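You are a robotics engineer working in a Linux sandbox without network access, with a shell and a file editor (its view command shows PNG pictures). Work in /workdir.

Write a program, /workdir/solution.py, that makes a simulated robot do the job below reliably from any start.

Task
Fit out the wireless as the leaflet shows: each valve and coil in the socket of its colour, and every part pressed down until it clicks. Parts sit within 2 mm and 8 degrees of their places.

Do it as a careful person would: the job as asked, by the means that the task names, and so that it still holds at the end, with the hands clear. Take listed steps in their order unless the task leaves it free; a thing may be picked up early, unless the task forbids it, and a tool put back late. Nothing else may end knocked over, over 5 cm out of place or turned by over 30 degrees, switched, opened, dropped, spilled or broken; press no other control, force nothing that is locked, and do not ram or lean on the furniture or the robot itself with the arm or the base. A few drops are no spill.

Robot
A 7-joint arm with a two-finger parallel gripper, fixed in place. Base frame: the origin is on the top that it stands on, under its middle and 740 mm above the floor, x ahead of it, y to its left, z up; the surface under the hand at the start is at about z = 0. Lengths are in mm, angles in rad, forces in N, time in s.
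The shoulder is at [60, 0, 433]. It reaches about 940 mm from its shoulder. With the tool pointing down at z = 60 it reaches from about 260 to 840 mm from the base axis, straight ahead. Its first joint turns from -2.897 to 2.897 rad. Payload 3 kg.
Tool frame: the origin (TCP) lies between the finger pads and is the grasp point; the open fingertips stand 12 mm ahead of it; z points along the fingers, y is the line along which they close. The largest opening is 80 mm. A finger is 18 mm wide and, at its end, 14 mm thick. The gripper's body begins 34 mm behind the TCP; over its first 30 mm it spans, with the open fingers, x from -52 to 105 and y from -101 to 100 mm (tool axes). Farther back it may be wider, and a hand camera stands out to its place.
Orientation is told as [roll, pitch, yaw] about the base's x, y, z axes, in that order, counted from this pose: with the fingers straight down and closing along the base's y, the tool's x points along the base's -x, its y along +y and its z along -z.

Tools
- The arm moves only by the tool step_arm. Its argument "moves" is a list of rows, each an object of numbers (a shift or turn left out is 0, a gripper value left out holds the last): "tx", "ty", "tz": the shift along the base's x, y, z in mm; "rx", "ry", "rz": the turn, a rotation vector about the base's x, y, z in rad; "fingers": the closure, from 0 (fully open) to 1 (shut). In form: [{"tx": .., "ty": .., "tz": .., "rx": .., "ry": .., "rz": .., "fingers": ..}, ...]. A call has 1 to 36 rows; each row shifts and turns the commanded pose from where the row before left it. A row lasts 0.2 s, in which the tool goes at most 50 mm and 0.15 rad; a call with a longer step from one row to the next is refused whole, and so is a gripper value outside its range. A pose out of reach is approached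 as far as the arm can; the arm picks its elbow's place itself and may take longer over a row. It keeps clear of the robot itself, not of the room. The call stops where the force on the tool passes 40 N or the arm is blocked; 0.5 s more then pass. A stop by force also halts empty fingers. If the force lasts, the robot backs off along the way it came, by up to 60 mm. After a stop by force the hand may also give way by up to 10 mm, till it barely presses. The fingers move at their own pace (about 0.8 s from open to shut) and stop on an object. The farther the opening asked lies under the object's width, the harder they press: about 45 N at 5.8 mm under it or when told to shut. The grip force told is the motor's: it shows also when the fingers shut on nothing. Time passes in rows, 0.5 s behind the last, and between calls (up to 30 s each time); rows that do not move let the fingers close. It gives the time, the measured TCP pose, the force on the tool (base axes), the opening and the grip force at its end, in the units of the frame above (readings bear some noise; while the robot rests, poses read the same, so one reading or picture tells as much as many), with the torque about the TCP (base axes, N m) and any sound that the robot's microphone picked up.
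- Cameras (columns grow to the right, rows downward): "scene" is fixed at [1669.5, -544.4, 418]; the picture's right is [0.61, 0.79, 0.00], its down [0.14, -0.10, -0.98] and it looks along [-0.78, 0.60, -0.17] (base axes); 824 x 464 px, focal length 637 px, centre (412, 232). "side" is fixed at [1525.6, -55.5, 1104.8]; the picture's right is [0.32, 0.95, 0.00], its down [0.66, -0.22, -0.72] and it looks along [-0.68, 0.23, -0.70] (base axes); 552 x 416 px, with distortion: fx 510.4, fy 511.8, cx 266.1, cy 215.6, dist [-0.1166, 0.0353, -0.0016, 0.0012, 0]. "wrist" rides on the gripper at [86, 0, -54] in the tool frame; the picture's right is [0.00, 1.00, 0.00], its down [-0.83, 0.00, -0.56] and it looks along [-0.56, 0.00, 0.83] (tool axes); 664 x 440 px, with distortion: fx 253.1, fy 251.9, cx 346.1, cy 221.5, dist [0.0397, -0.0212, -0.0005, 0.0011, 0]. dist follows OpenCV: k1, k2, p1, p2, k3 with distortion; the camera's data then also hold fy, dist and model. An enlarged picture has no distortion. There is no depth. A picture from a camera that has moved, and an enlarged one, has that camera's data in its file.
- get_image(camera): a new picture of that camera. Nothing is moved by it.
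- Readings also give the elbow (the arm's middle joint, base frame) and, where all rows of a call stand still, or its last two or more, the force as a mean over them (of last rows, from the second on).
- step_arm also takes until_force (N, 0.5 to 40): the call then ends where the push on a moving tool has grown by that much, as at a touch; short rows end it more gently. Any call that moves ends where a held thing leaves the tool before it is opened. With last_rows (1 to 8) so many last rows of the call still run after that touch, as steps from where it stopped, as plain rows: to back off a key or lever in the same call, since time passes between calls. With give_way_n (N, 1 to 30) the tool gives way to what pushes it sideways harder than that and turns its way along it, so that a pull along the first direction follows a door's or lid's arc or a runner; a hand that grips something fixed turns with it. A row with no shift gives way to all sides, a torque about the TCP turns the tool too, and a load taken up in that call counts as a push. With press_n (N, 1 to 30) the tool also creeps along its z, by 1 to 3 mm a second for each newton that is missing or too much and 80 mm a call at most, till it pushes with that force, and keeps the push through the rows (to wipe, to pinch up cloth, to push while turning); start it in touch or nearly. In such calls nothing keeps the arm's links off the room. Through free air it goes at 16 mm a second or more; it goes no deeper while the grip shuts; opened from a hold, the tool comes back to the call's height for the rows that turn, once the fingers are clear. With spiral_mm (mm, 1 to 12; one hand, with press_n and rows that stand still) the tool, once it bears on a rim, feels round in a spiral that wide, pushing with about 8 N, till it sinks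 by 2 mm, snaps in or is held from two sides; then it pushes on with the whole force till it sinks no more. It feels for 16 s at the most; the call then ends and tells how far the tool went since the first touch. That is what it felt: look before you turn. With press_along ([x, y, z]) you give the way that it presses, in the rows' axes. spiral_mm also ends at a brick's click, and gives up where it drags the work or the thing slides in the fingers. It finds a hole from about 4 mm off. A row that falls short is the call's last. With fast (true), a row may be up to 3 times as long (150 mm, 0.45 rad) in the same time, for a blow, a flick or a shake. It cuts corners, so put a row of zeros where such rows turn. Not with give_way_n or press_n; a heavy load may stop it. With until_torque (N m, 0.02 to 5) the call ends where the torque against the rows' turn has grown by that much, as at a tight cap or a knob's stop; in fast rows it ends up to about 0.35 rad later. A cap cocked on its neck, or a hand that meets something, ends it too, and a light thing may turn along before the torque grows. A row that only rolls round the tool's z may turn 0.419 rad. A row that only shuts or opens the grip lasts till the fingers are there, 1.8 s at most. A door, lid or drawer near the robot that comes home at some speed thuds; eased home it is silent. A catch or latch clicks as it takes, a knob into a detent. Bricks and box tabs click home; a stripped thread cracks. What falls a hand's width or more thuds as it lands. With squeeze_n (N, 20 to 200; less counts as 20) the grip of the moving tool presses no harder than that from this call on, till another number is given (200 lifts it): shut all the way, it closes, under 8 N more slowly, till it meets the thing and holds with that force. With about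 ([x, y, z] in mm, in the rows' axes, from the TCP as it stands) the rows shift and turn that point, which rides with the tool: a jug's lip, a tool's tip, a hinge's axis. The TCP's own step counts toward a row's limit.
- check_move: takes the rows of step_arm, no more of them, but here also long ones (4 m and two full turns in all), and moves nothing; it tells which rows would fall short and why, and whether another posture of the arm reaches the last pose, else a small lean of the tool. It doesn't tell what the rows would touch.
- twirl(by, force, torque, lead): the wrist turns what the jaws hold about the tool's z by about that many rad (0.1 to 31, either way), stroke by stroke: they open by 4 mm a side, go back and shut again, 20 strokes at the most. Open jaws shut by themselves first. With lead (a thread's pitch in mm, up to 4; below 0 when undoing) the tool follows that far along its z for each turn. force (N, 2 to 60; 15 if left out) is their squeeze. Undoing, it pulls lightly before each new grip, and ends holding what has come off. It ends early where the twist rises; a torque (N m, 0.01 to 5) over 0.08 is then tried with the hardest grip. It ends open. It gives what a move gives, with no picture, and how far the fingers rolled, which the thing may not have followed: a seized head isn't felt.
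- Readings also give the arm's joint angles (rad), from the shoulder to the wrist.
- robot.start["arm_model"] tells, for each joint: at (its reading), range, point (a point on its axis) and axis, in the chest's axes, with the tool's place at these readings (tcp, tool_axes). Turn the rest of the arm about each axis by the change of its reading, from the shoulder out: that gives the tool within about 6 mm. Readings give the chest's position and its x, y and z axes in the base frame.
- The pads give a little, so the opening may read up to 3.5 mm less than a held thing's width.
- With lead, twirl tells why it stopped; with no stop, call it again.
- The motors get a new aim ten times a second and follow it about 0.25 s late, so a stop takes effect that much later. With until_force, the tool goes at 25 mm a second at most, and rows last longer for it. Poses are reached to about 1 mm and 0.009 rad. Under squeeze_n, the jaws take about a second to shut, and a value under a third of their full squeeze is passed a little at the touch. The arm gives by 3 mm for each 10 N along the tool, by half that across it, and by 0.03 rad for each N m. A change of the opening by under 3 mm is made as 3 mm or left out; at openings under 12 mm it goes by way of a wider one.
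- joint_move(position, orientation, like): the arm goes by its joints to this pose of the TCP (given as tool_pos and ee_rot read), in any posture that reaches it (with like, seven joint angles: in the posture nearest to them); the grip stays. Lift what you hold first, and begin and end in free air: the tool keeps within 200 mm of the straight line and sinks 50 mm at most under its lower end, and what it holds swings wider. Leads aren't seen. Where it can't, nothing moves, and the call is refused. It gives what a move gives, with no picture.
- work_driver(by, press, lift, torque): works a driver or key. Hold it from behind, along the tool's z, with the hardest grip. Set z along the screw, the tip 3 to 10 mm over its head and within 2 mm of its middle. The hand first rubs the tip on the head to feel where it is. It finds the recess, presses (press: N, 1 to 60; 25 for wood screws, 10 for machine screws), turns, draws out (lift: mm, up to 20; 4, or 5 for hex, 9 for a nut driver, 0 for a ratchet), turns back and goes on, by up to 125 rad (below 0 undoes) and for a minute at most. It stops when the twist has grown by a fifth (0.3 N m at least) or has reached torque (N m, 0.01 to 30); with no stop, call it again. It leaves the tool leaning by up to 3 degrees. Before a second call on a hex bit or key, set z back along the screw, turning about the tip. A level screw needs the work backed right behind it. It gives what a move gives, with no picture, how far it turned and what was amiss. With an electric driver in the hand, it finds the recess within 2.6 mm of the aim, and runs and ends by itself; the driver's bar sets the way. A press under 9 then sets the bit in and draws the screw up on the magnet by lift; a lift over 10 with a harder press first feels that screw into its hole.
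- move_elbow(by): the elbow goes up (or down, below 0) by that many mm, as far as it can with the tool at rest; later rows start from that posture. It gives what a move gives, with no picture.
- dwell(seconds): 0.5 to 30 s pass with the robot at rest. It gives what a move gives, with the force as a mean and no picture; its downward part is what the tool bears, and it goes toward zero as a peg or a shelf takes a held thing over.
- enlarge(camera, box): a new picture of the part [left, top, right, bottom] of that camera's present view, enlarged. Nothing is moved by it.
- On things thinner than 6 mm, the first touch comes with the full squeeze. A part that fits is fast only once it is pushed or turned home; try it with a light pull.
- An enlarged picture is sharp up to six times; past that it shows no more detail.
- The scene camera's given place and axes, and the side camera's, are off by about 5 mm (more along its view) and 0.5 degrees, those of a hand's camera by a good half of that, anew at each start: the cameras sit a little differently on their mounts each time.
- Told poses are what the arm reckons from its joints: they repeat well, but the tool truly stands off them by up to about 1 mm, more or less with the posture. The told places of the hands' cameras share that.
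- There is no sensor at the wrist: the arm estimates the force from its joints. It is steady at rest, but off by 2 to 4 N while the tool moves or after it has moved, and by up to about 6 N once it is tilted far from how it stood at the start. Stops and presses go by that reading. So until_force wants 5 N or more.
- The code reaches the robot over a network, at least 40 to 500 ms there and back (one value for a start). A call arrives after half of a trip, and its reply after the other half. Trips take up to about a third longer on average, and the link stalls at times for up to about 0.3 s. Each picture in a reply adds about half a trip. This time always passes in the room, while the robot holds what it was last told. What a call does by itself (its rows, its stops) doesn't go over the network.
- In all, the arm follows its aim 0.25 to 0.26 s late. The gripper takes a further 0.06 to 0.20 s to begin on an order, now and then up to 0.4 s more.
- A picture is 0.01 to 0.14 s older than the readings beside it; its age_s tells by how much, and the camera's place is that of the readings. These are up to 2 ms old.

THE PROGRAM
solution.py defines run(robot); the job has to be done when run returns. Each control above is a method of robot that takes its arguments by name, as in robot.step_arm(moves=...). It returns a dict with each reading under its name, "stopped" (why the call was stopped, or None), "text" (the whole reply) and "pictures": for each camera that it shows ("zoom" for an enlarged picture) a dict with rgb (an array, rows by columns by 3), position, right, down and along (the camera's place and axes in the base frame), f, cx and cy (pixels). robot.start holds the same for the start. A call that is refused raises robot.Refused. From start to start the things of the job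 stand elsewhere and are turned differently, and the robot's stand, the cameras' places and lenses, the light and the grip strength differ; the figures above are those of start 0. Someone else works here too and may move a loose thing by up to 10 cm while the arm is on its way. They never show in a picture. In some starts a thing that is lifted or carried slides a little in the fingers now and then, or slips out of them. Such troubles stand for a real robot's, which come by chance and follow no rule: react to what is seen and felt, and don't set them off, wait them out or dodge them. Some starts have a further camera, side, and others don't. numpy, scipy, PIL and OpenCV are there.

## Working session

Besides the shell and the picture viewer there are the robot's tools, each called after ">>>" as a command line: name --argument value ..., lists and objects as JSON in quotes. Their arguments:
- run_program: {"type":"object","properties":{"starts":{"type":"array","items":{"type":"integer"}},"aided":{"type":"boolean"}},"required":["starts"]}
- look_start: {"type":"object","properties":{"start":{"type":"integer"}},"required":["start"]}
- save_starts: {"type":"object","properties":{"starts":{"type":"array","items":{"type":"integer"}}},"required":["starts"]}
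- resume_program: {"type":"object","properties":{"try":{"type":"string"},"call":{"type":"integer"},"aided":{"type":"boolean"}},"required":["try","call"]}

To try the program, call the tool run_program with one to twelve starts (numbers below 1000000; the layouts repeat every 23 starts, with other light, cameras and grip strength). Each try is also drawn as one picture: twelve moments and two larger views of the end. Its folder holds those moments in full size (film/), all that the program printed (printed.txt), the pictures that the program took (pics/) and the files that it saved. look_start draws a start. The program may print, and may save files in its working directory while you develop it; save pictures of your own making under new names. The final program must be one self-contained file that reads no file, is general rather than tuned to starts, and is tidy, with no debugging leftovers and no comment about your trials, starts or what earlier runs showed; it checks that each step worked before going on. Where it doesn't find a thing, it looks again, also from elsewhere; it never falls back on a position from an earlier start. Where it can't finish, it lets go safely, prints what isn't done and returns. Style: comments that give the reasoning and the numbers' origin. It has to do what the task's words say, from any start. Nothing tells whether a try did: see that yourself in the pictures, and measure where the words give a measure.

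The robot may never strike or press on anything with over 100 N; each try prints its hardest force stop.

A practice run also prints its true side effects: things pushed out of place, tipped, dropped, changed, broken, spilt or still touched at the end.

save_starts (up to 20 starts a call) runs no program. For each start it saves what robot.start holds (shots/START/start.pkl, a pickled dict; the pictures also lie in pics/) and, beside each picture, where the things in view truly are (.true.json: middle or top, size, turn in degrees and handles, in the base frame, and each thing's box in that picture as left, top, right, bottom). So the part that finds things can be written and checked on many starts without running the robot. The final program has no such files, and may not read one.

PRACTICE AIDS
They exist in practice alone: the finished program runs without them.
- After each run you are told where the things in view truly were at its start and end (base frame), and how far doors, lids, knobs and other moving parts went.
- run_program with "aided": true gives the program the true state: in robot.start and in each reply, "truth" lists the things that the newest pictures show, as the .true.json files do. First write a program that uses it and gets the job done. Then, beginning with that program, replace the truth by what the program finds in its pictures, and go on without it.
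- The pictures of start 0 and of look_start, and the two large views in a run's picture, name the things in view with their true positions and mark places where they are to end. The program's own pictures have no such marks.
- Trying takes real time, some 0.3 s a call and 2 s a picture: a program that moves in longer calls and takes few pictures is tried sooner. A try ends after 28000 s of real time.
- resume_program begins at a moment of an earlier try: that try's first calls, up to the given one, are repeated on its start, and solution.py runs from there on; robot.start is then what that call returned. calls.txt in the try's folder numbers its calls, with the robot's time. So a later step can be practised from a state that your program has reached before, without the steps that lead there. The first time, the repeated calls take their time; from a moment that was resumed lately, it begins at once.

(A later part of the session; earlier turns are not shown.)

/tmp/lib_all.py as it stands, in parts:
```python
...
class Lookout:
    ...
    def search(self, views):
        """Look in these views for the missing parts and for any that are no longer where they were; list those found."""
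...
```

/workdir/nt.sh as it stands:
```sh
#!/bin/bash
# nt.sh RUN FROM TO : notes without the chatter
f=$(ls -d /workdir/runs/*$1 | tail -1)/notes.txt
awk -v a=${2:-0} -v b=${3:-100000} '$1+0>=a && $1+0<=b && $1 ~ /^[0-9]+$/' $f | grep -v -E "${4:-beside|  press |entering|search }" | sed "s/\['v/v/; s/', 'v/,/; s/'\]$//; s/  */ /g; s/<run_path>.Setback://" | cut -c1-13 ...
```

```bash
cd /workdir; grep -B5 -A3 "40 N" runs/020_start15/notes.txt | cut -c1-200; echo; grep -B8 "pressed red" runs/020_start15/notes.txt | cut -c1-120; grep -B8 "pressed grey" runs/020_start22/notes.txt | cut -c1-120; echo; grep -B4 -A1 "was stopped" runs/020_start19/notes.txt | cut -c1-160; grep -B4 "was refused" runs/020_start15/notes.txt | cut -c1-220;  grep -B3 "can is not" runs/020_start22/notes.txt | cut -c1-160
```

```text
275 t982   seat costs 0.26 
276 t986   spin green coil 0 21.05 all 0 46.17 
277 t986 held green coil 0.60 True 0.79 h39 a35 t30 ['v152', 'v153']
278 t986 sight 0.59 [-0.22 -0.    0.06] ['v154']
279 t993   entering [-0.52  0.11 12.06] [-0.15  0.1  -0.01] 
280 t994   stopped stopped in row 1: the force on the tool passed its limit at 40 N (the readings are from after the stop); the commanded pose is now the measured one steer go 
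281 t994   touched [ 0.28 -0.59 11.56] [ 0.5  0.9 -0.1] 
282 t995   spin green coil 0 24.79 all 0 72.36 
283 t995 held green coil 0.61 True 1.16 h39 a35 t31 ['v155', 'v156']

150 t529   entering [ 0.15  0.12 14.  ] [-0.09 -0.18 -0.06] 
151 t530   touched [-0.15  0.26  5.  ] [ 1.1  0.2 -5.4] 
152 t530 in red valve (0, 0, 0) [ 0.15 -0.26] False 
153 t531   press [0.08 0.16 5.01] [ 1.1 -1.9  0.8] False 
154 t532   press [0.28 0.06 5.01] [ 1.6 -2.1  8.8] False 
155 t532   press [-0.12  0.16  5.01] [ 1.3 -3.  13.5] False 
156 t533   press [-0.12  0.26  4.31] [ 1.2 -3.7 19.1] False 
157 t534   press [ 0.28 -0.14  1.41] [-0.2 -1.2 15.9] True 
158 t535 pressed red valve True [0.01 0.27 1.42] [0.6 0.9 0.6] 
62 t286   entering [ 0.07  0.41 13.85] [0.   0.03 0.05] 
63 t288   touched [0.   0.7  3.74] [ 1.   1.5 -4.4] 
64 t288 in grey valve (0, 0, 0) [ 0.22 -0.66] False 
65 t288   press [-0.1  -0.19  3.75] [-0.5  2.2 -0.1] False 
66 t289   press [0.2  0.01 3.65] [-1.3 -2.1  8.5] False 
67 t290   press [0.3  0.11 3.65] [-2.5 -3.6 13.5] False 
68 t291   press [0.   0.21 3.35] [-2.3 -2.7 17.1] False 
69 t291   press [ 0.2  -0.29  0.55] [-1.6 -0.8 15.2] True 
70 t292 pressed grey valve True [0.25 0.65 0.56] [-0.1  2.8 -1.6] 

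24 t196   spin grey valve 0 28.02 all 0 56.35 
25 t196   beside green coil 2.41 28.59 0.66 0.50 ['v25', 'v26']
26 t196   beside gold valve 2.08 45.75 0.49 0.24 ['v25', 'v26']
27 t196 grip grey valve 11.73 h39 a70 t90 32.00 
28 t210 !! SETBACK <run_path>.Setback: a move was stopped (None) 
29 t212 == next grey valve [] 
225 t807 push green coil [-177.5    43.5    26.37] [  0. -36.   0.] 
226 t812   escape None [ 1.37  0.31  0.53  2.39 -0.41  1.22  1.4 ] [-0.22  0.95  1.01  2.82 -2.22  0.69 -1.92] 
227 t814   swing None [ 1.33  0.13  0.55  2.41 -0.33  1.31  1.27] [-0.22  0.95  1.01  2.82 -2.22  0.69 -1.92] 
228 t822 refused [-0.41  0.49  1.54  2.79 -1.38  0.53 -1.77] [-0.58  0.64  1.43  2.85 -1.63  0.44 -2.37] [135.7 359.8 212.9] [156.57 331.04 203.34] [ 0.    0.26 -0.97] 
229 t822 !! SETBACK <run_path>.Setback: a move was refused (it found no way there; nothing moved) 
78 t320   beside knob 1.38 20.29 0.76 0.55 ['v43', 'v44']
79 t320 grip can 1.11 h73 a50 t90 51.00 
80 t332 before can 71.00 0.44 2.76 34.83 [ 0.57 -0.19 -4.88] 4.91 ['v47']
81 t332 !! SETBACK <run_path>.Setback: the can is not where it was 
```

```bash
cd /workdir; for r in 020_start8 020_start20; do echo $r; grep -E "== next|park |push |pressed| in " runs/$r/notes.txt | cut -c1-90; done; cat runs/020_start8/printed.txt | head; ls runs/020_start8
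```

```text
020_start8
22 t164 == next grey valve ['blue coil'] 
39 t251 park red valve [-160. -105.   24.] [0. 0. 1.] 
45 t268 in red valve (0, 0, 0) [0.76 0.11] False 
46 t272 == next grey valve ['blue coil'] 
51 t286 push blue coil [ 19.9  -45.64  32.47] [45.52 -6.63  0.  ] 
53 t315 == next grey valve [] 
69 t365 park can [-400. -310.    0.] [0. 0. 1.] 
71 t387 == next grey valve [] 
89 t447 in grey valve (0, 0, 0) [-0.37 -0.02] False 
95 t453 pressed grey valve True [-0.33  0.08  0.17] [-2.  -0.7  1. ] 
97 t456 == next can [] 
109 t513 in can (0, 0, 0) [0.26 0.65] False 
115 t519 pressed can True [-1.14 -0.97 -0.54] [-5.  -2.6  4.3] 
117 t524 == next gold valve [] 
131 t567 park red valve [  80. -105.   24.] [0. 0. 1.] 
137 t585 in red valve (0, 0, 0) [ 0.03 -0.11] True 
138 t590 == next gold valve [] 
154 t654 in gold valve (0, 0, 0) [0.91 0.89] False 
160 t660 pressed gold valve True [ 0.16 -1.19 -0.2 ] [ 1.9 -5.7 -0.5] 
162 t665 == next red valve [] 
186 t745 in red valve (1.3, 0, 0) [0.62 1.24] False 
192 t751 pressed red valve True [ 1.2  -0.77  0.53] [ 0.2  1.5 -6.2] 
194 t756 == next aerial [] 
207 t805 park blue coil [-160. -105.   24.] [0. 0. 1.] 
212 t826 in blue coil (0, 0, 0) [-0.86 -0.29] True 
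213 t831 == next aerial [] 
221 t868 park aerial [-356.44 -266.35   27.66] [-0.   -0.99 -0.1 ] 
223 t892 == next aerial [] 
246 t965 in aerial (0, 1.2, 0) [-0.    0.37] True 
249 t968 pressed aerial True [ 0.5   0.5  -0.18] [ 3.4 -0.7  1. ] 
251 t973 == next green coil [] 
266 t1030 in green coil (0, 0, 0) [-0.5   0.48] True 
269 t1033 pressed green coil True [-0.82 -0.47  0.28] [ 4.8 -3.4 -3.1] 
271 t1038 == next blue coil [] 
298 t1105 in blue coil (0, 1.2, 0) [-0.14  1.41] False 
303 t1110 pressed blue coil True [ 0.29 -0.14 -0.13] [ 6.5  1.5 -1.8] 
305 t1116 == next knob [] 
320 t1180 in knob (0, 0, 0) [-0.54  0.71] False 
325 t1185 pressed knob True [-0.04 -1.05  0.46] [ 1.6 -1.2  0.9] 
020_start20
23 t219 == next grey valve ['green coil'] 
28 t238 push green coil [-65.2  -52.18  36.35] [-46.   0.   0.] 
30 t268 == next grey valve [] 
53 t343 in grey valve (0, 0, 0) [-0.65 -0.8 ] False 
59 t350 pressed grey valve True [-0.5   0.57 -0.37] [ 1.8  1.9 -3.1] 
61 t353 == next can [] 
78 t431 in can (0, 0, 0) [ 0.02 -0.26] False 
82 t435 pressed can True [-0.3  -0.14 -0.53] [1.7 2.6 5.8] 
84 t438 == next gold valve [] 
97 t470 park gold valve [  -0. -105.   24.] [0. 0. 1.] 
103 t491 in gold valve (0, 0, 0) [-0.51  0.07] True 
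104 t495 == next gold valve [] 
136 t568 in gold valve (0, -1.2, 0) [-0.34 -1.64] False 
142 t575 pressed gold valve True [ 0.51  0.16 -0.23] [ 3.   1.3 -6.3] 
144 t580 == next red valve [] 
176 t664 in red valve (0, -1.2, 0) [-0.1  -1.92] False 
182 t671 pressed red valve True [ 0.09  0.42 -0.4 ] [ 1.5  0.8 -3.1] 
184 t674 == next aerial [] 
192 t706 park aerial [  80.85 -206.61   17.79] [-0.5  -0.86 -0.1 ] 
194 t723 == next aerial [] 
209 t775 in aerial (1.3, 0, 0) [1.19 0.11] False 
214 t780 pressed aerial True [-0.37 -0.01  0.26] [-0.1  0.1  4. ] 
216 t785 == next green coil [] 
225 t821 park green coil [-348.5  -309.99   19.  ] [1. 0. 0.] 
227 t844 == next green coil [] 
259 t924 in green coil (0, -1.2, 0) [-0.26 -1.17] False 
263 t928 pressed green coil True [ 0.67  0.24 -0.52] [-1.8 -0.8  2.9] 
265 t933 == next blue coil [] 
296 t1028 in blue coil (0, -1.2, 0) [-0.19 -1.58] False 
300 t1032 pressed blue coil True [ 0.7  -0.04 -0.22] [-7.2 -2.7  6.5] 
302 t1038 == next knob [] 
318 t1113 in knob (0, 0, 0) [ 0.11 -1.01] False 
323 t1118 pressed knob True [1.28 0.4  0.31] [-3.   1.3  3.6] 
All parts are seated and have clicked.
seated 8 setbacks 0 sim 1203 real 1788 cpu 252 views 165
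calls.txt
film
film.png
log.pkl
notes.txt
pics
printed.txt
solution.py
```

```bash
cd /workdir; ./nt.sh 020_start20 158 178 "spin|seat costs"; ./nt.sh 020_start20 280 297 "spin|seat costs"; python - <<'EOF'
import glob,re,numpy as np
for f in sorted(glob.glob('runs/0[12][0579]_*/notes.txt')):
    out=[]
    for l in open(f):
        m=re.search(r' in (\w+ ?\w*) \((.*)\) \[(.*)\]',l)
        if m and 'start' in f: out.append('%s(%s)'%(m.group(1)[:3],' '.join('%.1f'%float(x) for x in m.group(3).split())+('*' if m.group(2)!='0, 0, 0' else '')))
    if out and f>'runs/015': print(f[5:16],' '.join(out))
EOF
```

```text
158 t628 entering [ 0.43 -0.39 11.84] [ 0.04 -0.09 -0.11] 
159 t629 touched [-0.47 -1.09 10.34] [-0.5 0.8 1.3] 
161 t630 held red valve 0.54 True 1.71 h57 a56 t154 v86,87
162 t638 entering [ 0.18 -0.14 12.38] [-0.08 -0.23 0.1 ] 
163 t639 touched [ 0.28 -0.44 10.28] [-1.6 1.4 -0.3] 
165 t640 held red valve 0.54 True 1.61 h57 a56 t154 v88,89
166 t649 entering [-0.27 0.17 12.07] [-0.02 0.33 0.1 ] 
167 t650 touched [ 0.41 -0. 10.52] [-1.5 2.3 0.1] 
169 t652 held red valve 0.53 True 1.80 h57 a56 t154 v90,91
170 t656 entering [-0.22 -0.06 13.09] [ 0.22 -0.04 -0.13] 
171 t657 touched [-0.21 0.24 10.39] [-1.3 1.2 0.8] 
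173 t658 held red valve 0.52 True 1.57 h57 a56 t153 v92,93
174 t663 entering [-0.02 0.3 13.8 ] [-0.2 -0.01 -0.11] 
175 t664 touched [0.42 0.59 3.71] [-0.5 1.4 -6.3] 
176 t664 in red valve (0, -1.2, 0) [-0.1 -1.92] False 
177 t665 press [-0.06 0.05 3.71] [-1.3 1.1 -0.7] False 
178 t666 press [ 0.24 -0.05 3.71] [-3. 1. 10.2] False 
281 t1001 held blue coil 0.72 True 2.00 h52 a50 t51 v145,146
282 t1006 entering [-0.14 0.37 13.51] [ 0.24 0.19 -0.31] 
283 t1007 touched [-0.56 0.66 10.7 ] [-1.3 1.5 1.4] 
285 t1008 held blue coil 0.72 True 1.70 h52 a50 t51 v147,148
286 t1012 entering [-0.09 -0.02 13.49] [ 0.02 0.06 -0.16] 
287 t1014 touched [-0.29 -0.12 10.59] [-1.3 2.3 0.7] 
289 t1015 held blue coil 0.73 True 1.67 h52 a51 t51 v149,150
290 t1020 entering [ 0.04 -0.23 13.75] [-0.04 -0.07 -0.13] 
291 t1021 touched [-0.46 -0.13 10.75] [-2. -0.2 1.5] 
293 t1022 held blue coil 0.72 True 1.70 h52 a51 t51 v151,152
294 t1026 entering [-0.17 0.07 13.57] [0.13 0.01 0.07] 
295 t1028 touched [0.38 0.2 0.97] [-1.2 0.1 2. ] 
296 t1028 in blue coil (0, -1.2, 0) [-0.19 -1.58] False 
297 t1029 press [0.17 0.02 0.87] [-2. 0.9 7.3] False 
015_start0/ gre(-0.0 -0.5) can(-0.4 0.1) gol(1.6 -0.2*) red(0.3 0.0) aer(0.6 0.1) gre(0.0 0.1) blu(-0.9 0.2) blu(0.5 0.1) kno(0.8 -0.0)
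015_start11 gre(-0.5 -0.1) can(2.4 0.3*) gol(2.4 0.1*) red(1.4 0.4*) aer(-0.1 0.3) gre(0.8 0.8*) blu(-0.3 -0.3) blu(1.1 0.9*)
015_start3/ gre(-0.1 -0.3) can(0.1 -0.1) gol(1.5 -0.3*) red(1.0 -0.2) aer(-0.9 0.0) gre(-0.7 -0.2) blu(-1.0 -0.3) kno(0.8 -0.2)
015_start4/ gre(-0.6 -0.7) can(0.9 0.1) gol(0.2 -1.0) red(0.6 -0.8) aer(0.2 -0.1) gre(0.2 -0.6) blu(1.2 0.3*) kno(-0.0 -0.9)
015_start5/ gre(0.2 -0.5*) can(0.5 -0.2)
015_start6/ gre(-0.2 0.2) can(0.8 0.7) gol(0.7 0.7) aer(0.7 0.5) red(0.5 -0.4) red(0.0 0.8) aer(2.2 0.3*) gre(-0.5 0.2) gre(0.2 0.8) blu(0.8 0.6*)
015_start7/ gre(0.5 0.2) can(0.3 0.3) gol(0.3 1.0) red(-0.8 0.5*) aer(0.1 -0.3) gre(0.2 0.3) blu(0.2 0.1) blu(-0.2 1.0*) kno(-0.6 0.8)
015_start8/ red(0.1 -0.7)
015_start9/ gre(-0.0 -0.2) can(0.1 -0.1) gol(-0.4 -0.5) red(-0.2 -0.4) aer(-0.8 -0.6) aer(0.4 0.2) gre(-0.7 -0.2) blu(0.1 -0.4) kno(-0.2 -0.3)
017_start12 gre(-0.2 0.2) can(-0.3 -0.6) gol(0.2 -0.6) red(0.1 -0.9) aer(0.4 -0.1) aer(-0.4 -0.5) gre(-0.8 -0.1) gre(0.2 -0.7) blu(0.2 -0.5) blu(-0.1 -0.3)
017_start5/ gre(-1.0 -0.5) can(-0.0 0.3) gol(-0.0 0.2) gol(0.3 -0.6) red(-0.1 -0.8) aer(0.7 0.8*) gre(-0.1 -0.1) blu(0.1 0.5) blu(0.2 -0.4) kno(0.2 -0.5)
017_start6/ gre(-0.4 -0.6) gre(1.5 0.6*) can(-0.1 0.1) gol(1.0 1.0*) aer(0.6 -0.5) red(0.5 0.1) red(1.4 0.6*) aer(-0.6 0.8) gre(-0.7 0.5*) blu(0.6 0.4*) kno(0.9 0.4)
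019_start11 gre(0.2 -0.1) can(1.3 1.3) gol(0.1 1.3*) red(1.5 0.8*) aer(1.1 -0.2) gre(-0.3 1.1) blu(0.1 0.2) kno(0.7 0.9*) kno(0.3 1.4*)
019_start15 gre(1.4 -0.1)
019_start16 gre(-0.4 -0.4) can(-0.3 -0.6) gol(0.1 0.5) red(0.3 -0.1) red(-0.1 -0.8) aer(1.2 0.3) gre(0.0 0.1) blu(-0.6 0.0) blu(0.4 0.7) kno(0.2 0.7)
019_start17 gre(1.4 -0.8*) can(0.2 -0.1) gol(1.6 -0.4*) red(-0.6 0.2) aer(-0.6 0.8*) gre(-1.1 -0.3*) blu(0.1 -0.5) kno(0.3 -0.1)
019_start18 gre(-0.4 0.6) can(-0.3 0.7) gol(-0.9 0.8) red(0.6 0.8*) aer(-0.2 -0.2) gre(-0.2 1.0) blu(-1.0 0.0) blu(-0.2 0.5) kno(-0.9 1.2*)
019_start8/ red(-1.2 0.1) gre(-0.4 -0.3)
020_start15 gre(-0.4 -0.2) gre(0.9 0.1) can(-0.6 -0.2) gol(-0.2 -0.2) gol(1.0 -0.4) red(0.1 -0.3) aer(0.6 -0.2) gre(-0.0 0.3) gre(1.3 -0.0*) blu(1.6 -0.4*) kno(0.5 -0.1)
020_start19 gre(-0.3 -0.8) can(-0.2 -0.1) gol(-0.1 -0.8) red(0.2 0.3) aer(-0.6 -0.5) aer(-0.3 -0.7) gre(0.4 0.1) blu(0.2 0.7) blu(-0.4 -0.6) kno(0.1 -0.9)
020_start20 gre(-0.7 -0.8) can(0.0 -0.3) gol(-0.5 0.1) gol(-0.3 -1.6*) red(-0.1 -1.9*) aer(1.2 0.1*) gre(-0.3 -1.2*) blu(-0.2 -1.6*) kno(0.1 -1.0)
020_start21 gre(-1.2 -0.2) can(-2.5 0.6*) gol(-0.8 -1.2) gol(-0.0 0.2) red(0.1 0.4) red(-0.3 0.6) aer(-0.3 0.2) gre(-0.2 -0.3) blu(-1.0 -0.2) kno(-0.4 0.4)
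020_start22 gre(0.2 -0.7) can(0.2 -0.4) gol(0.5 -0.5) red(0.7 -0.3) aer(0.4 0.0) gre(-0.4 -1.1) gre(-0.4 0.2) blu(0.7 0.1) kno(0.1 0.3)
020_start8/ red(0.8 0.1) gre(-0.4 -0.0) can(0.3 0.7) red(0.0 -0.1) gol(0.9 0.9) red(0.6 1.2*) blu(-0.9 -0.3) aer(-0.0 0.4*) gre(-0.5 0.5) blu(-0.1 1.4*) kno(-0.5 0.7)
```

```bash
cd /workdir && wc -l src/* && cat build.py && cat src/a_head.py src/b_arm.py src/c_shapes.py
```

```text
    90 src/a_head.py
   108 src/b_arm.py
   329 src/c_shapes.py
   354 src/d_motion.py
   205 src/e_camera.py
   157 src/f_fit.py
   220 src/g_find.py
   366 src/h_plan.py
   303 src/i_look.py
   408 src/j_job.py
  2540 total
import glob,sys,re
src=''.join(open(f).read() for f in sorted(glob.glob('/workdir/src/[a-z]_*.py')))
if 'final' in sys.argv:
    src=''.join(l for l in src.splitlines(True) if not l.rstrip().endswith('#DEV'))
    src=re.sub(r'\n{4,}','\n\n\n',src)
    assert 'dev_' not in src
else:
    src+=open('/workdir/dev.py').read()
    for a in sys.argv[1:]: src+='\n'+open(a).read()
compile(src,'solution.py','exec')
open('/workdir/solution.py','w').write(src); print(len(src.splitlines()),'lines')
"""Fit out the wireless as its leaflet shows.

The program finds the case and the loose parts with the wrist camera, fits a
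model of each part to the pictures, and plans every pick and set-down against
a model of the hand, the arm and the table.  Lengths are in mm, angles in rad.
Poses are 4x4 matrices, in the base frame unless their name says otherwise.
"""
import contextlib
import functools
import itertools

import cv2
import numpy as np
from scipy import ndimage
from scipy.optimize import least_squares
from scipy.spatial.transform import Rotation, Slerp

DEG = np.pi / 180
UP = np.array([0.0, 0.0, 1.0])


# --------------------------------------------------------------------------
# Rigid motions
# --------------------------------------------------------------------------

def turn(axis, angle):
    """Rotation matrices about axis 0, 1 or 2; angle may be an array."""
    angle = np.asarray(angle, float)
    i, j = (axis + 1) % 3, (axis + 2) % 3
    R = np.zeros(angle.shape + (3, 3))
    R[..., axis, axis] = 1
    R[..., i, i] = R[..., j, j] = np.cos(angle)
    R[..., j, i] = np.sin(angle)
    R[..., i, j] = -np.sin(angle)
    return R


def pose(R=np.eye(3), p=(0, 0, 0)):
    R, p = np.asarray(R, float), np.asarray(p, float)
    T = np.zeros(np.broadcast_shapes(R.shape[:-2], p.shape[:-1]) + (4, 4))
    T[..., :3, :3], T[..., :3, 3], T[..., 3, 3] = R, p, 1
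    return T


def inv(T):
    R = np.swapaxes(T[..., :3, :3], -1, -2)
    return pose(R, -np.einsum('...ij,...j->...i', R, T[..., :3, 3]))


def carry(T, points):
    """The points (n, 3) or the point (3,) moved by each of the poses T."""
    points = np.asarray(points, float)
    if points.ndim == 1:
        return T[..., :3, :3] @ points + T[..., :3, 3]
    return points @ np.swapaxes(T[..., :3, :3], -1, -2) + T[..., None, :3, 3]


def shifted(T, by):
    return pose(T[..., :3, :3], T[..., :3, 3] + by)


def small_motion(x):
    """The pose for a shift x[:3] and a rotation vector x[3:6]."""
    return pose(Rotation.from_rotvec(x[..., 3:6]).as_matrix(), x[..., :3])


def difference(A, B):
    """Shift and rotation vector that take pose A to pose B."""
    return B[:3, 3] - A[:3, 3], Rotation.from_matrix(B[:3, :3] @ A[:3, :3].T).as_rotvec()


def unit(v):
    return v / np.maximum(np.linalg.norm(v, axis=-1, keepdims=True), 1e-9)


def frame_along(z):
    """Rotations whose z axis is z and whose y axis is level."""
    z = unit(np.asarray(z, float))
    return turn(2, np.arctan2(z[..., 1], z[..., 0])) @ turn(1, np.arccos(np.clip(z[..., 2], -1, 1)))


def grid(*axes):
    """All combinations of the values given, one column for each axis."""
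    return np.stack(np.meshgrid(*axes, indexing='ij'), -1).reshape(-1, len(axes)).astype(float)


def spaced(low, high, step):
    """From low to high inclusive, at most step apart."""
    return np.linspace(low, high, int(np.ceil(abs(high - low) / step)) + 1)


# --------------------------------------------------------------------------
# The arm: link lengths as robot.start["arm_model"] gives them, at zero readings
# --------------------------------------------------------------------------

SHOULDER = np.array([60.0, 0.0, 433.0])
UPPER_ARM = np.array([82.5, 0.0, 316.0])
FOREARM = np.array([-82.5, 0.0, 384.0])
WRIST_TO_TCP = np.array([-88.0, 0.0, 207.0])
JOINT_LOW = np.array([-2.862, -1.727, -2.862, 0.105, -2.862, -0.575, -3.647])
JOINT_HIGH = np.array([2.862, 1.727, 2.862, 3.036, 2.862, 3.124, 2.076])
FINGERS_DOWN = np.diag([-1.0, 1.0, -1.0])


def links(q):
    """Poses of the upper arm, the elbow, the forearm, the wrist and the tool."""
    q = np.moveaxis(np.asarray(q, float), -1, 0)
    R3 = turn(2, q[0]) @ turn(1, q[1]) @ turn(2, q[2])
    R4 = R3 @ turn(1, q[3])
    R5 = R4 @ turn(2, q[4])
    R6 = R5 @ turn(1, q[5])
    elbow = SHOULDER + R3 @ UPPER_ARM
    wrist = elbow + R4 @ FOREARM
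    return (pose(R3, SHOULDER), pose(R4, elbow), pose(R5, wrist), pose(R6, wrist),
            pose(R6 @ turn(2, q[6]), wrist + R6 @ WRIST_TO_TCP))


def postures(T, step=0.06):
    """Joint angles that reach the tool poses T (n, 4, 4), and the index of each one's pose.

    The last joint is stepped through its range; the other six then follow in
    closed form, since the first three axes meet and so do the fifth and sixth.
    """
    which, q7 = grid(np.arange(len(T)), np.arange(JOINT_LOW[6] + 0.1, JOINT_HIGH[6] - 0.1, step)).T
    which = which.astype(int)
    R6 = T[which, :3, :3] @ turn(2, -q7)
    v = np.einsum('nji,nj->ni', R6, SHOULDER - T[which, :3, 3]) + WRIST_TO_TCP
    a, b = np.linalg.norm(UPPER_ARM), np.linalg.norm(FOREARM)
    bend = np.arctan2(UPPER_ARM[0], UPPER_ARM[2]) - np.arctan2(FOREARM[0], FOREARM[2])
    found = []
    with np.errstate(invalid='ignore', divide='ignore'):
        q4 = bend + np.arccos(((v ** 2).sum(1) - a * a - b * b) / (2 * a * b))
        m = -FOREARM - turn(1, -q4) @ UPPER_ARM
        for wrist_side in (1, -1):
            q6 = -np.arctan2(v[:, 0], v[:, 2]) + wrist_side * np.arccos(m[:, 2] / np.hypot(v[:, 0], v[:, 2]))
            w = np.einsum('nij,nj->ni', turn(1, q6), v)
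            q5 = np.arctan2(0, m[:, 0]) - np.arctan2(w[:, 1], w[:, 0])
            R3 = R6 @ turn(1, -q6) @ turn(2, -q5) @ turn(1, -q4)
            for s in (1, -1):
                q = np.stack([np.arctan2(s * R3[:, 1, 2], s * R3[:, 0, 2]), s * np.arccos(R3[:, 2, 2]),
                              np.arctan2(s * R3[:, 2, 1], -s * R3[:, 2, 0]), q4, q5, q6, q7], 1)
                q = (q - JOINT_LOW) % (2 * np.pi) + JOINT_LOW
                good = (q < JOINT_HIGH).all(1)
                found.append((q[good], which[good]))
    return np.concatenate([f[0] for f in found]), np.concatenate([f[1] for f in found])


def jacobian(q):
    """Tool speed (m and rad) for each joint's speed, for postures (n, 7)."""
    upper, elbow, fore, wrist, tool = links(q)
    axes = np.stack([np.broadcast_to(UP, (len(q), 3)), turn(2, q[:, 0])[:, :, 1], upper[:, :3, 2], elbow[:, :3, 1],
                     fore[:, :3, 2], wrist[:, :3, 1], tool[:, :3, 2]], 1)
    points = np.stack([T[:, :3, 3] for T in (upper, upper, upper, elbow, fore, wrist, tool)], 1)
    return np.swapaxes(np.concatenate([np.cross(axes, points[:, -1:] - points) / 1000, axes], 2), 1, 2)


def follow(q, T, rounds=12):
    """The postures that the arm comes to from q (n, 7) by short straight moves to T; NaN where it can't."""
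    lost = np.isnan(q).any(1)
    q = np.nan_to_num(q)
    low, high = np.minimum(JOINT_LOW, q - 0.01), np.maximum(JOINT_HIGH, q + 0.01)
    for _ in range(rounds):
        now = links(q)[-1]
        error = np.concatenate([(T[..., :3, 3] - now[:, :3, 3]) / 1000, Rotation.from_matrix(
            T[..., :3, :3] @ np.swapaxes(now[:, :3, :3], 1, 2)).as_rotvec()], 1)
        J = jacobian(q)
        step = np.swapaxes(J, 1, 2) @ np.linalg.solve(J @ np.swapaxes(J, 1, 2) + 1e-4 * np.eye(6), error[..., None])
        q += step[..., 0] / np.maximum(1, np.abs(step).max(1) / 0.2)
    q[lost | (np.abs(error).max(1) > 1e-3) | ((q < low) | (q > high)).any(1)] = np.nan
    return q


def trace(q, path):
    """The postures on the way from q through the tool poses of the path; None if the arm can't follow smoothly."""
    found = [q[None]]
    for T in path:
        found.append(follow(found[-1], T, 5))
        if not np.abs(found[-1] - found[-2]).max() < 0.35:
            return None
    return np.concatenate(found[1:])


def awkwardness(q):
    """A cost for postures near a joint's end, or with the elbow swung out."""
    room = np.minimum(q - JOINT_LOW, JOINT_HIGH - q)
    cramped = (np.maximum(0, 0.45 - room) ** 2).sum(1) * 25
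    upper = turn(2, q[:, 0]) @ turn(1, q[:, 1]) @ turn(2, q[:, 2])
    out = upper @ UPPER_ARM
    reach = unit(out + upper @ turn(1, q[:, 3]) @ FOREARM.T)
    out = unit(out - reach * (out * reach).sum(1, keepdims=True))
    swing = np.arccos(np.clip((out * unit(UP - reach * reach[:, 2:])).sum(1), -1, 1))
    return cramped + swing ** 2 + 0.1 * q[:, 2] ** 2 + np.where(room.min(1) < 0.1, np.inf, 0)


def clumsiness(q):
    """A cost for postures near a singularity, where straight moves go wrong."""
    agility = np.linalg.svd(jacobian(q) * np.array([1, 1, 1, 0.3, 0.3, 0.3])[:, None], compute_uv=False)[:, -1]
    return np.where(agility < 0.025, np.inf, 40 * np.maximum(0, 0.08 - agility))

# --------------------------------------------------------------------------
# Shapes.  All sizes were read off enlarged, calibrated wrist pictures.
# --------------------------------------------------------------------------

def box_distance(points, low, high):
    x, y, z = [np.abs(points[..., k] - (low[k] + high[k]) / 2) - (high[k] - low[k]) / 2 for k in range(3)]
    return np.sqrt(x.clip(0) ** 2 + y.clip(0) ** 2 + z.clip(0) ** 2) + np.minimum(np.maximum(np.maximum(x, y), z), 0)


def post_distance(points, x, y, radius, top):
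    side, above = np.hypot(points[..., 0] - x, points[..., 1] - y) - radius, points[..., 2] - top
    return np.hypot(np.maximum(side, 0), np.maximum(above, 0)) + np.minimum(np.maximum(side, above), 0)


def box_faces(low, high, step):
    """Points on a box's faces, with their normals."""
    points, normals = [], []
    for axis, (sign, end) in itertools.product(range(3), ((-1, low), (1, high))):
        face = grid(*[[end[k]] if k == axis else spaced(low[k], high[k], step) for k in range(3)])
        points.append(face)
        normals.append(np.tile(sign * np.eye(3)[axis], (len(face), 1)))
    return np.concatenate(points), np.concatenate(normals)


def box_points(low, high, step):
    return np.unique(box_faces(low, high, step)[0], axis=0)


def ring(radius, z, count):
    a = np.arange(count) * 2 * np.pi / count
    return np.stack([radius * np.cos(a), radius * np.sin(a), np.full(count, float(z))], 1)


PIN_LENGTH, PIN_RADIUS = 11.0, 2.0
PIN_PROFILE = [(-11, 0, 'pin'), (-11, 1, 'pin'), (-9, 2, 'pin'), (0, 2, 'pin')]
FOUR_PINS, TWO_PINS, NO_PINS = ring(8, 0, 4), ring(9.5, 0, 2), np.zeros((0, 3))
# The base hides the pins from the camera until the fingers are tilted by 25 degrees.
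PINS_IN_VIEW = ((25, 35, 50, 70), (1.5, 0, 0, 2))
ANY_TILT = ((-80, -20, 10, 50, 80), (4, 1, 0, 0, 3))


class Shape:
    """A turned body with pins and bars; z runs up its axis from the face that it seats on.

    profile lists (z, radius, colour of the stretch that follows), from the axis at the
    bottom round to the axis at the top.  key is its most telling colour and the height of that.
    grips lists the heights where the pads may take it.  seating gives the tilts of the fingers from its
    axis (degrees) at which it may be seated, with a cost for each.
    """

    least_outline = 120       # fewer points of outline than this prove little: any clutter fits them

    def __init__(self, profile, key=None, pins=NO_PINS, bars=(), grips=(), seating=PINS_IN_VIEW):
        self.profile, self.key, self.pins, self.bars = profile, key, pins, bars
        self.grips, self.seating = grips, seating
        self.z, self.r = np.array([p[:2] for p in profile], float).T
        self.top = max([self.z.max()] + [high[2] for _, high in bars])
        self.bottom = -PIN_LENGTH if len(pins) else 0.0
        self.middle = np.array([0, 0, (self.top + self.bottom) / 2])
        self.pieces = [(self, np.zeros(3))]
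        self.hides_spin = len(pins) > 0 and not bars      # only the pins tell how it is turned
        self.points, self.normals, self.colours = self.surface(4.0)
        tips = [pins + [0, 0, z] for z in (-PIN_LENGTH, -PIN_LENGTH / 2)]
        self.hull = np.concatenate([self.surface(7.0)[0]] + tips + ([wire_points(7.0)] if bars else []))
        self.reach = np.linalg.norm(self.hull - self.middle, axis=1).max()
        # Distances from the turned body, tabulated over (z, radius) in cells of 0.25 mm.
        solid = np.zeros((640, 240), np.uint8)
        outline = np.stack([self.r, self.z + 32], 1)
        cv2.fillPoly(solid, [np.round(outline * 4).astype(np.int32)], 1)
        self.table = (ndimage.distance_transform_edt(1 - solid) - ndimage.distance_transform_edt(solid)
                      + np.where(solid, 1.0, 0.0)) / 4

    def surface(self, step):
        """Points about step apart on the body and the bars, with normals and colour names."""
        points, normals, colours = [], [], []
        for (z0, r0, colour), (z1, r1, _) in zip(self.profile, self.profile[1:]):
            length = np.hypot(z1 - z0, r1 - r0)
            rows = max(1, round(length / step))
            for t in (np.arange(rows) + 0.5) / rows if step < 5 else np.arange(rows) / rows:
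                r = r0 + t * (r1 - r0)
                count = max(1, round(2 * np.pi * r / step * (min(1, length / step) if step < 5 else 1)))
                points.append(ring(r, z0 + t * (z1 - z0), count))
                normals.append(ring((z1 - z0) / length, (r0 - r1) / length, count))
                colours += [colour] * count
        for low, high in self.bars:
            inset = 2 * (step < 5)
            p, n = box_faces(np.add(low, inset), np.subtract(high, inset), step)
            points.append(p + inset * n)
            normals.append(n)
            colours += ['beech'] * len(p)
        return np.concatenate(points), np.concatenate(normals), np.array(colours)

    def distance(self, points, pins=True, wires=True):
        """Signed distance from points, given in the shape's frame."""
        z, r = (points[..., 2] + 32) * 4, np.hypot(points[..., 0], points[..., 1]) * 4
        i, j = np.clip(z, 0, 639), np.minimum(r, 239)
        d = self.table[(i + 0.5).astype(int), (j + 0.5).astype(int)]
        beyond = np.hypot(z - i, r - j) / 4
        d = np.where(beyond > 0, np.hypot(d, beyond), d)
        for pin in self.pins if pins else ():
            along = points[..., 2] - np.clip(points[..., 2], PIN_RADIUS - PIN_LENGTH, 0)
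            d = np.minimum(d, np.sqrt((points[..., 0] - pin[0]) ** 2 + (points[..., 1] - pin[1]) ** 2 + along ** 2)
                           - PIN_RADIUS)
        for low, high in self.bars:
            d = np.minimum(d, box_distance(points, low, high))
        if self.bars and wires:
            half = WIRES[0] / np.sqrt(2) + 1
            d = np.minimum(d, box_distance((points - [0, 0, CROSS]) @ turn(1, 45 * DEG),
                                           (-half, -1, -half), (half, 1, half)))
        return d

    def width(self, height):
        """How wide the shape is between pads that are centred at this height."""
        radii = np.interp(height + np.array([-7, 0, 7]), self.z, self.r)
        return 2 * max([radii.max()] + [high[1] for _, high in self.bars])


# The aerial's bars cross at this height; three square turns of wire have these half diagonals.
CROSS, WIRES = 88.0, (40.0, 33.0, 26.0)


def wire_points(step):
    t = spaced(0, 1, step / (WIRES[0] * np.sqrt(2)))
    return np.concatenate([np.stack([sx * WIRES[0] * t, 0 * t, CROSS + sz * WIRES[0] * (1 - t)], 1)
                           for sx in (-1, 1) for sz in (-1, 1)])


def valve(colour, radius, top):
    return Shape([(0, 0, 'brown'), (0, 16, 'brown'), (20, 16, 'brown'), (20, 15, colour), (32, radius, colour),
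                  (top - 25, radius, colour), (top - 15, 11.8, 'black'), (top - 5, 11.5, 'black'),
                  (top - 1, 7, 'black'), (top, 0, None)], (colour, top / 2 + 3), FOUR_PINS,
                 grips=[10] + list(spaced(36, top - 27, 4)))


def coil(colour, top):
    return Shape([(0, 0, 'brown'), (0, 16, 'brown'), (20, 16, 'brown'), (20, 19, 'brown'), (24, 19, 'brown'),
                  (24, 18, colour), (top - 4, 18, 'brown'), (top - 4, 19, 'brown'), (top, 19, 'brown'), (top, 0, None)],
                 (colour, top / 2 + 10), TWO_PINS, grips=[10] + list(spaced(34, top - 14, 4)) + [top - 3])


SHAPES = {
    'grey valve': valve('grey', 16, 68),
    'gold valve': valve('gold', 19, 82),
    'red valve': valve('red', 19, 82),
    'green coil': coil('green', 58),
    'blue coil': coil('blue', 70),
    'can': Shape([(0, 0, 'dark'), (0, 23, 'metal'), (0, 25.5, 'metal'), (90, 25.5, 'metal'), (93, 23.5, 'metal'),
                  (93, 0, None)], ('metal', 46), grips=spaced(40, 80, 8), seating=ANY_TILT),
    'aerial': Shape([(0, 0, 'brown'), (0, 16, 'brown'), (20, 16, 'brown'), (20, 0, None)], ('brown', 10), TWO_PINS,
                    bars=[((-3.8, -3.8, 20), (3.8, 3.8, 135)), ((-45, -3, CROSS - 4), (45, 3, CROSS + 4))],
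                    grips=(10, 33, 37, 112, 124), seating=((-90, -20, 0, 30, 90), (5, 1, 0, 0, 3))),
    'knob': Shape([(0, 0, 'brown'), (0, 13, 'cream'), (0, 27, 'cream'), (4, 27, 'cream'), (4, 13.3, 'brown'),
                   (23.5, 13.7, 'brown'), (27, 11, 'brown'), (27, 0, None)], ('brown', 14), grips=(2, 14, 17, 20),
                  seating=((-40, -10, 10, 50, 80), (6, 2, 0, 0, 3))),
}

# The leaflet's steps 2 to 7; the parts of one step may go in either order.
STEPS = (('grey valve',), ('can',), ('gold valve', 'red valve'), ('aerial',), ('green coil', 'blue coil'), ('knob',))

# The work board's frame: origin on the table under the board's middle, x along the rack,
# y from the rack to the case.  The case's frame has the same axes, under the case's middle.
BOARD_TOP, RACK_TOP, PANEL_TOP, SOCKET_TOP, SPINDLE_TOP = 10.0, 24.0, 68.0, 80.0, 82.0
CASE_ON_BOARD = pose(p=(0, 65, 0))
CASE_BOX = ((-140, -80, BOARD_TOP), (140, 80, PANEL_TOP))
NAME_PLATE = ((-52, -80.5, 28), (52, -79, 50))
TABLE_BOX = ((-600, -425, -30), (600, 372, 0))
BOARD_BOX = ((-310, -165, 0), (310, 165, BOARD_TOP))
RACK_BOXES = (((-190, -127.5, 0), (190, -82.5, RACK_TOP)), ((220, -42.5, 0), (270, 2.5, RACK_TOP)))
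RACK_HOLES = [(x, -105) for x in (-160, -80, 0, 80, 160)] + [(245, -20)]
LEAFLET_BOX = ((160, 168, 0), (580, 362, 266))
LEAFLET_LEAN = 20 * DEG
# Each socket's place on the case, its radius and its colour.
SOCKETS = {'grey valve': (-98, 38, 22, 'grey'), 'gold valve': (-28, 38, 20, 'gold'), 'red valve': (38, 38, 20, 'red'),
           'aerial': (105, 38, 20, 'cream'), 'green coil': (-98, -40, 20, 'green'), 'blue coil': (-28, -40, 20, 'blue')}
SPINDLE = (70, -40)
SEATS = {name: (x, y, SOCKET_TOP) for name, (x, y, _, _) in SOCKETS.items()}
SEATS.update({'can': (-98, 38, PANEL_TOP), 'knob': SPINDLE + (PANEL_TOP,)})
# The robot's stand in the base frame, and its foot, its column and the pole behind it (x, y, radius, top).
STAND_BOX = ((-195, -142, 68), (150, 214, 101))
ROBOT_POSTS = ((0, 30, 135, 70), (50, 0, 110, 520), (-140, 165, 55, 2000))


class Landmarks:
    """Shapes at fixed places, which are fitted to a picture as one."""

    least_outline = 40

    def __init__(self, pieces):
        self.pieces = [(shape, np.array(place, float)) for shape, place in pieces]


def hole(radius):
    return Shape([(0, radius + 1, 'top'), (0, radius, 'dark'), (0, 0, None)])


def stud(radius, height, bevel):
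    return Shape([(-height, 0, 'foot'), (-height, radius, 'side'), (-bevel, radius, 'bevel'),
                  (0, radius - bevel, 'top'), (0, 0, None)])


PIN_HOLE = hole(2.15)
CASE_MARKS = Landmarks([(stud(radius, SOCKET_TOP - PANEL_TOP, 1), (x, y, SOCKET_TOP))
                        for x, y, radius, _ in SOCKETS.values()]
                       + [(PIN_HOLE, pin + SEATS[name]) for name in SOCKETS for pin in SHAPES[name].pins]
                       + [(stud(3, SPINDLE_TOP - PANEL_TOP, 0.5), SPINDLE + (SPINDLE_TOP,))])
RACK_MARKS = Landmarks([(hole(12), (x, y - CASE_ON_BOARD[1, 3], RACK_TOP)) for x, y in RACK_HOLES])


def hole_distance(points):
    """Distance of points in the board's frame from the nearest of the rack's holes, below 0 inside one."""
    return np.sqrt(np.min([(points[..., 0] - x) ** 2 + (points[..., 1] - y) ** 2 for x, y in RACK_HOLES], 0)) - 12


@functools.cache
def one_finger():
    """Points on a shut finger in the tool frame: the pad, the slanting shank and the root."""
    tip = box_points((-9, 0, -6), (9, 14, 12), 4.7)
    tip[:, 2] -= np.where((tip[:, 2] > 11) & (np.abs(tip[:, 0]) > 8), 2.5, 0)
    shank = box_points((-10, 8, -22), (10, 15, -6), 6)
    shank[:, 1] += (-6 - shank[:, 2]) * 0.65
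    return np.concatenate([tip, shank, box_points((-10.5, 12, -34), (10.5, 26, -22), 7)])


def finger_points(opening):
    one = one_finger() + [0, opening / 2, 0]
    return np.concatenate([one, one * [1, -1, 1]])


def hand_points(step):
    """Points on the gripper's body, the camera on its stalk, the block opposite and the flange."""
    body = box_points((-1, -102, -102), (1, 102, -34), np.minimum(step, 11) * 1.0)
    body = np.concatenate([body[np.abs(body[:, 0]) > 0.5], grid((-0.5, 0, 0.5), spaced(-102, 102, step), [-34]),
                           grid((-0.5, 0, 0.5), (-102, 102), spaced(-102, -34, step))])
    body[:, 0] *= np.interp(-body[:, 2], (34, 42, 80), (18, 22, 31))
    camera = box_points((-13, -13, -13), (13, 13, 13), step) @ turn(1, -34 * DEG).T + [92.5, 0, -64]
    stalk = box_points((0, -5, -5), (56, 5, 5), step) @ turn(1, -22 * DEG).T + [30, 0, -93]
    flange = [ring(45, z, int(290 / step)) for z in spaced(-155, -106, 2 * step)]
    return np.concatenate([body, camera, stalk, box_points((-52, -17, -84), (-30, 17, -44), step),
                           box_points((-38, -90, -142), (38, -44, -106), 2 * step),
                           box_points((-12, 44, -127), (12, 103, -102), 2 * step)] + flange)


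HAND_FINE, HAND_COARSE = hand_points(8), hand_points(24)

# Balls that cover the arm: (index into links(), centre in that link's frame, radius).
ARM_BALLS = ([(3, (-88, 0, z), 52) for z in (40, 0, -35)] + [(3, (-40, 0, 0), 55), (3, (0, -12, 0), 58)]
             + [(2, (0, 72, 0), 60), (2, (0, 70, -60), 52), (2, (0, 55, -125), 50), (2, (0, 20, -190), 66),
                (2, (0, 0, -260), 66), (1, (-50, -20, 70), 75), (1, (0, 40, 0), 72), (1, (0, -40, 0), 72)])


class World:
    """What stands where: the case on its board, and the parts.  All that is under the level counts as solid."""

    def __init__(self, case, parts=(), level=0.0):
        self.case, self.board, self.parts, self.level = case, case @ inv(CASE_ON_BOARD), dict(parts), level

    def without(self, *names):
        return World(self.case, {n: T for n, T in self.parts.items() if n not in names})

    def with_part(self, name, T):
        return World(self.case, {**self.parts, name: T})

    def seat(self, name):
        return self.case @ pose(p=SEATS[name])

    def edge_distances(self, points):
        """How far the points lie outside the table's edge, and outside the board's."""
        x, y, _ = carry(inv(self.board), points).T
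        return [np.max([low[0] - x, x - high[0], low[1] - y, y - high[1]], 0) for low, high in (TABLE_BOX, BOARD_BOX)]

    def precarious(self, name):
        """Whether a touch could roll the part over the board's edge, which gives it the speed to leave the table."""
        shape, T = SHAPES[name], self.parts[name]
        board = self.edge_distances(carry(T, shape.middle) + np.outer((0, -35, 35), np.cross(UP, T[:3, 2])))[1]
        return abs(T[2, 2]) < 0.25 and not shape.bars and board[0] < 3 and board.max() > 0

    def solids(self):
        """Each thing as (its frame, a box round it in that frame, its distance function)."""
        def box(corners):
            return corners, lambda p: box_distance(p, *corners)

        def post(x, y, r, top):
            return ((x - r, y - r, 0), (x + r, y + r, top)), lambda p: post_distance(p, x, y, r, top)

        def rack(corners):
            return corners, lambda p: np.maximum(box_distance(p, *corners), -hole_distance(p))

        def leaflet(p):
            front = (LEAFLET_BOX[0][1] - p[:, 1]) * np.cos(LEAFLET_LEAN) + p[:, 2] * np.sin(LEAFLET_LEAN)
            return np.maximum(box_distance(p, *LEAFLET_BOX), front)

        on_case = [box(CASE_BOX), post(*SPINDLE, 3, SPINDLE_TOP)] + [post(*s[:3], SOCKET_TOP) for s in SOCKETS.values()]
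        solids = ([(self.board,) + solid for solid in [rack(c) for c in RACK_BOXES] + [(LEAFLET_BOX, leaflet)]]
                  + [(self.case,) + solid for solid in on_case]
                  + [(np.eye(4),) + solid for solid in [box(STAND_BOX)] + [post(*p) for p in ROBOT_POSTS]]
                  + [(T, (SHAPES[n].hull.min(0) - 1, SHAPES[n].hull.max(0) + 1), SHAPES[n].distance)
                     for n, T in self.parts.items()] + [(self.board,) + box(BOARD_BOX)])
        corners = [carry(T, grid(*np.transpose(bounds))) for T, bounds, _ in solids]
        return [(inv(T), c.min(0), c.max(0), measure) for (T, _, measure), c in zip(solids, corners)]

    def distance(self, points, floor=True, within=40.0):
        """Distance of points (..., 3) from the nearest thing; exact only up to `within`."""
        flat = points.reshape(-1, 3)
        x, y, z = np.ascontiguousarray(flat.T, np.float32)
        d = np.minimum(z - self.level, within) if floor else np.full(len(z), within, np.float32)
        span = np.array([(c.min(initial=np.inf) - within, c.max(initial=-np.inf) + within) for c in (x, y, z)])
        for to_local, low, high, measure in self.solids if floor else self.solids[:-1]:
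            if (low < span[:, 1]).all() and (high > span[:, 0]).all():
                low, high = (low - within).tolist(), (high + within).tolist()
                near = np.flatnonzero((z < high[2]) & (x > low[0]) & (x < high[0]) & (y > low[1]) & (y < high[1]))
                d[near] = np.minimum(d[near], measure(carry(to_local, flat[near])))
        return d.reshape(points.shape[:-1])

    def gap(self, T, points, **options):
        """The least distance of the points from anything, for each of the poses T."""
        return self.distance(carry(T, points), **options).min(-1)

    def arm_gap(self, q, held=NO_PINS):
        """The least distance of the arm from anything, and of the hand from the arm, for postures (n, 7)."""
        frames = links(q)
        centres = np.stack([carry(frames[k], c) for k, c, _ in ARM_BALLS], 1)
        radii = np.array([r for _, _, r in ARM_BALLS])
        gap = (self.distance(centres, within=120.0) - radii).min(1)
        hand = carry(frames[-1], np.concatenate([HAND_COARSE[HAND_COARSE[:, 2] > -103][::2], held]))
        own = np.linalg.norm(hand[:, :, None] - centres[:, None, 7:10], axis=-1) - radii[7:10]
        return np.minimum(gap, own.min((1, 2)) + 10)
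```

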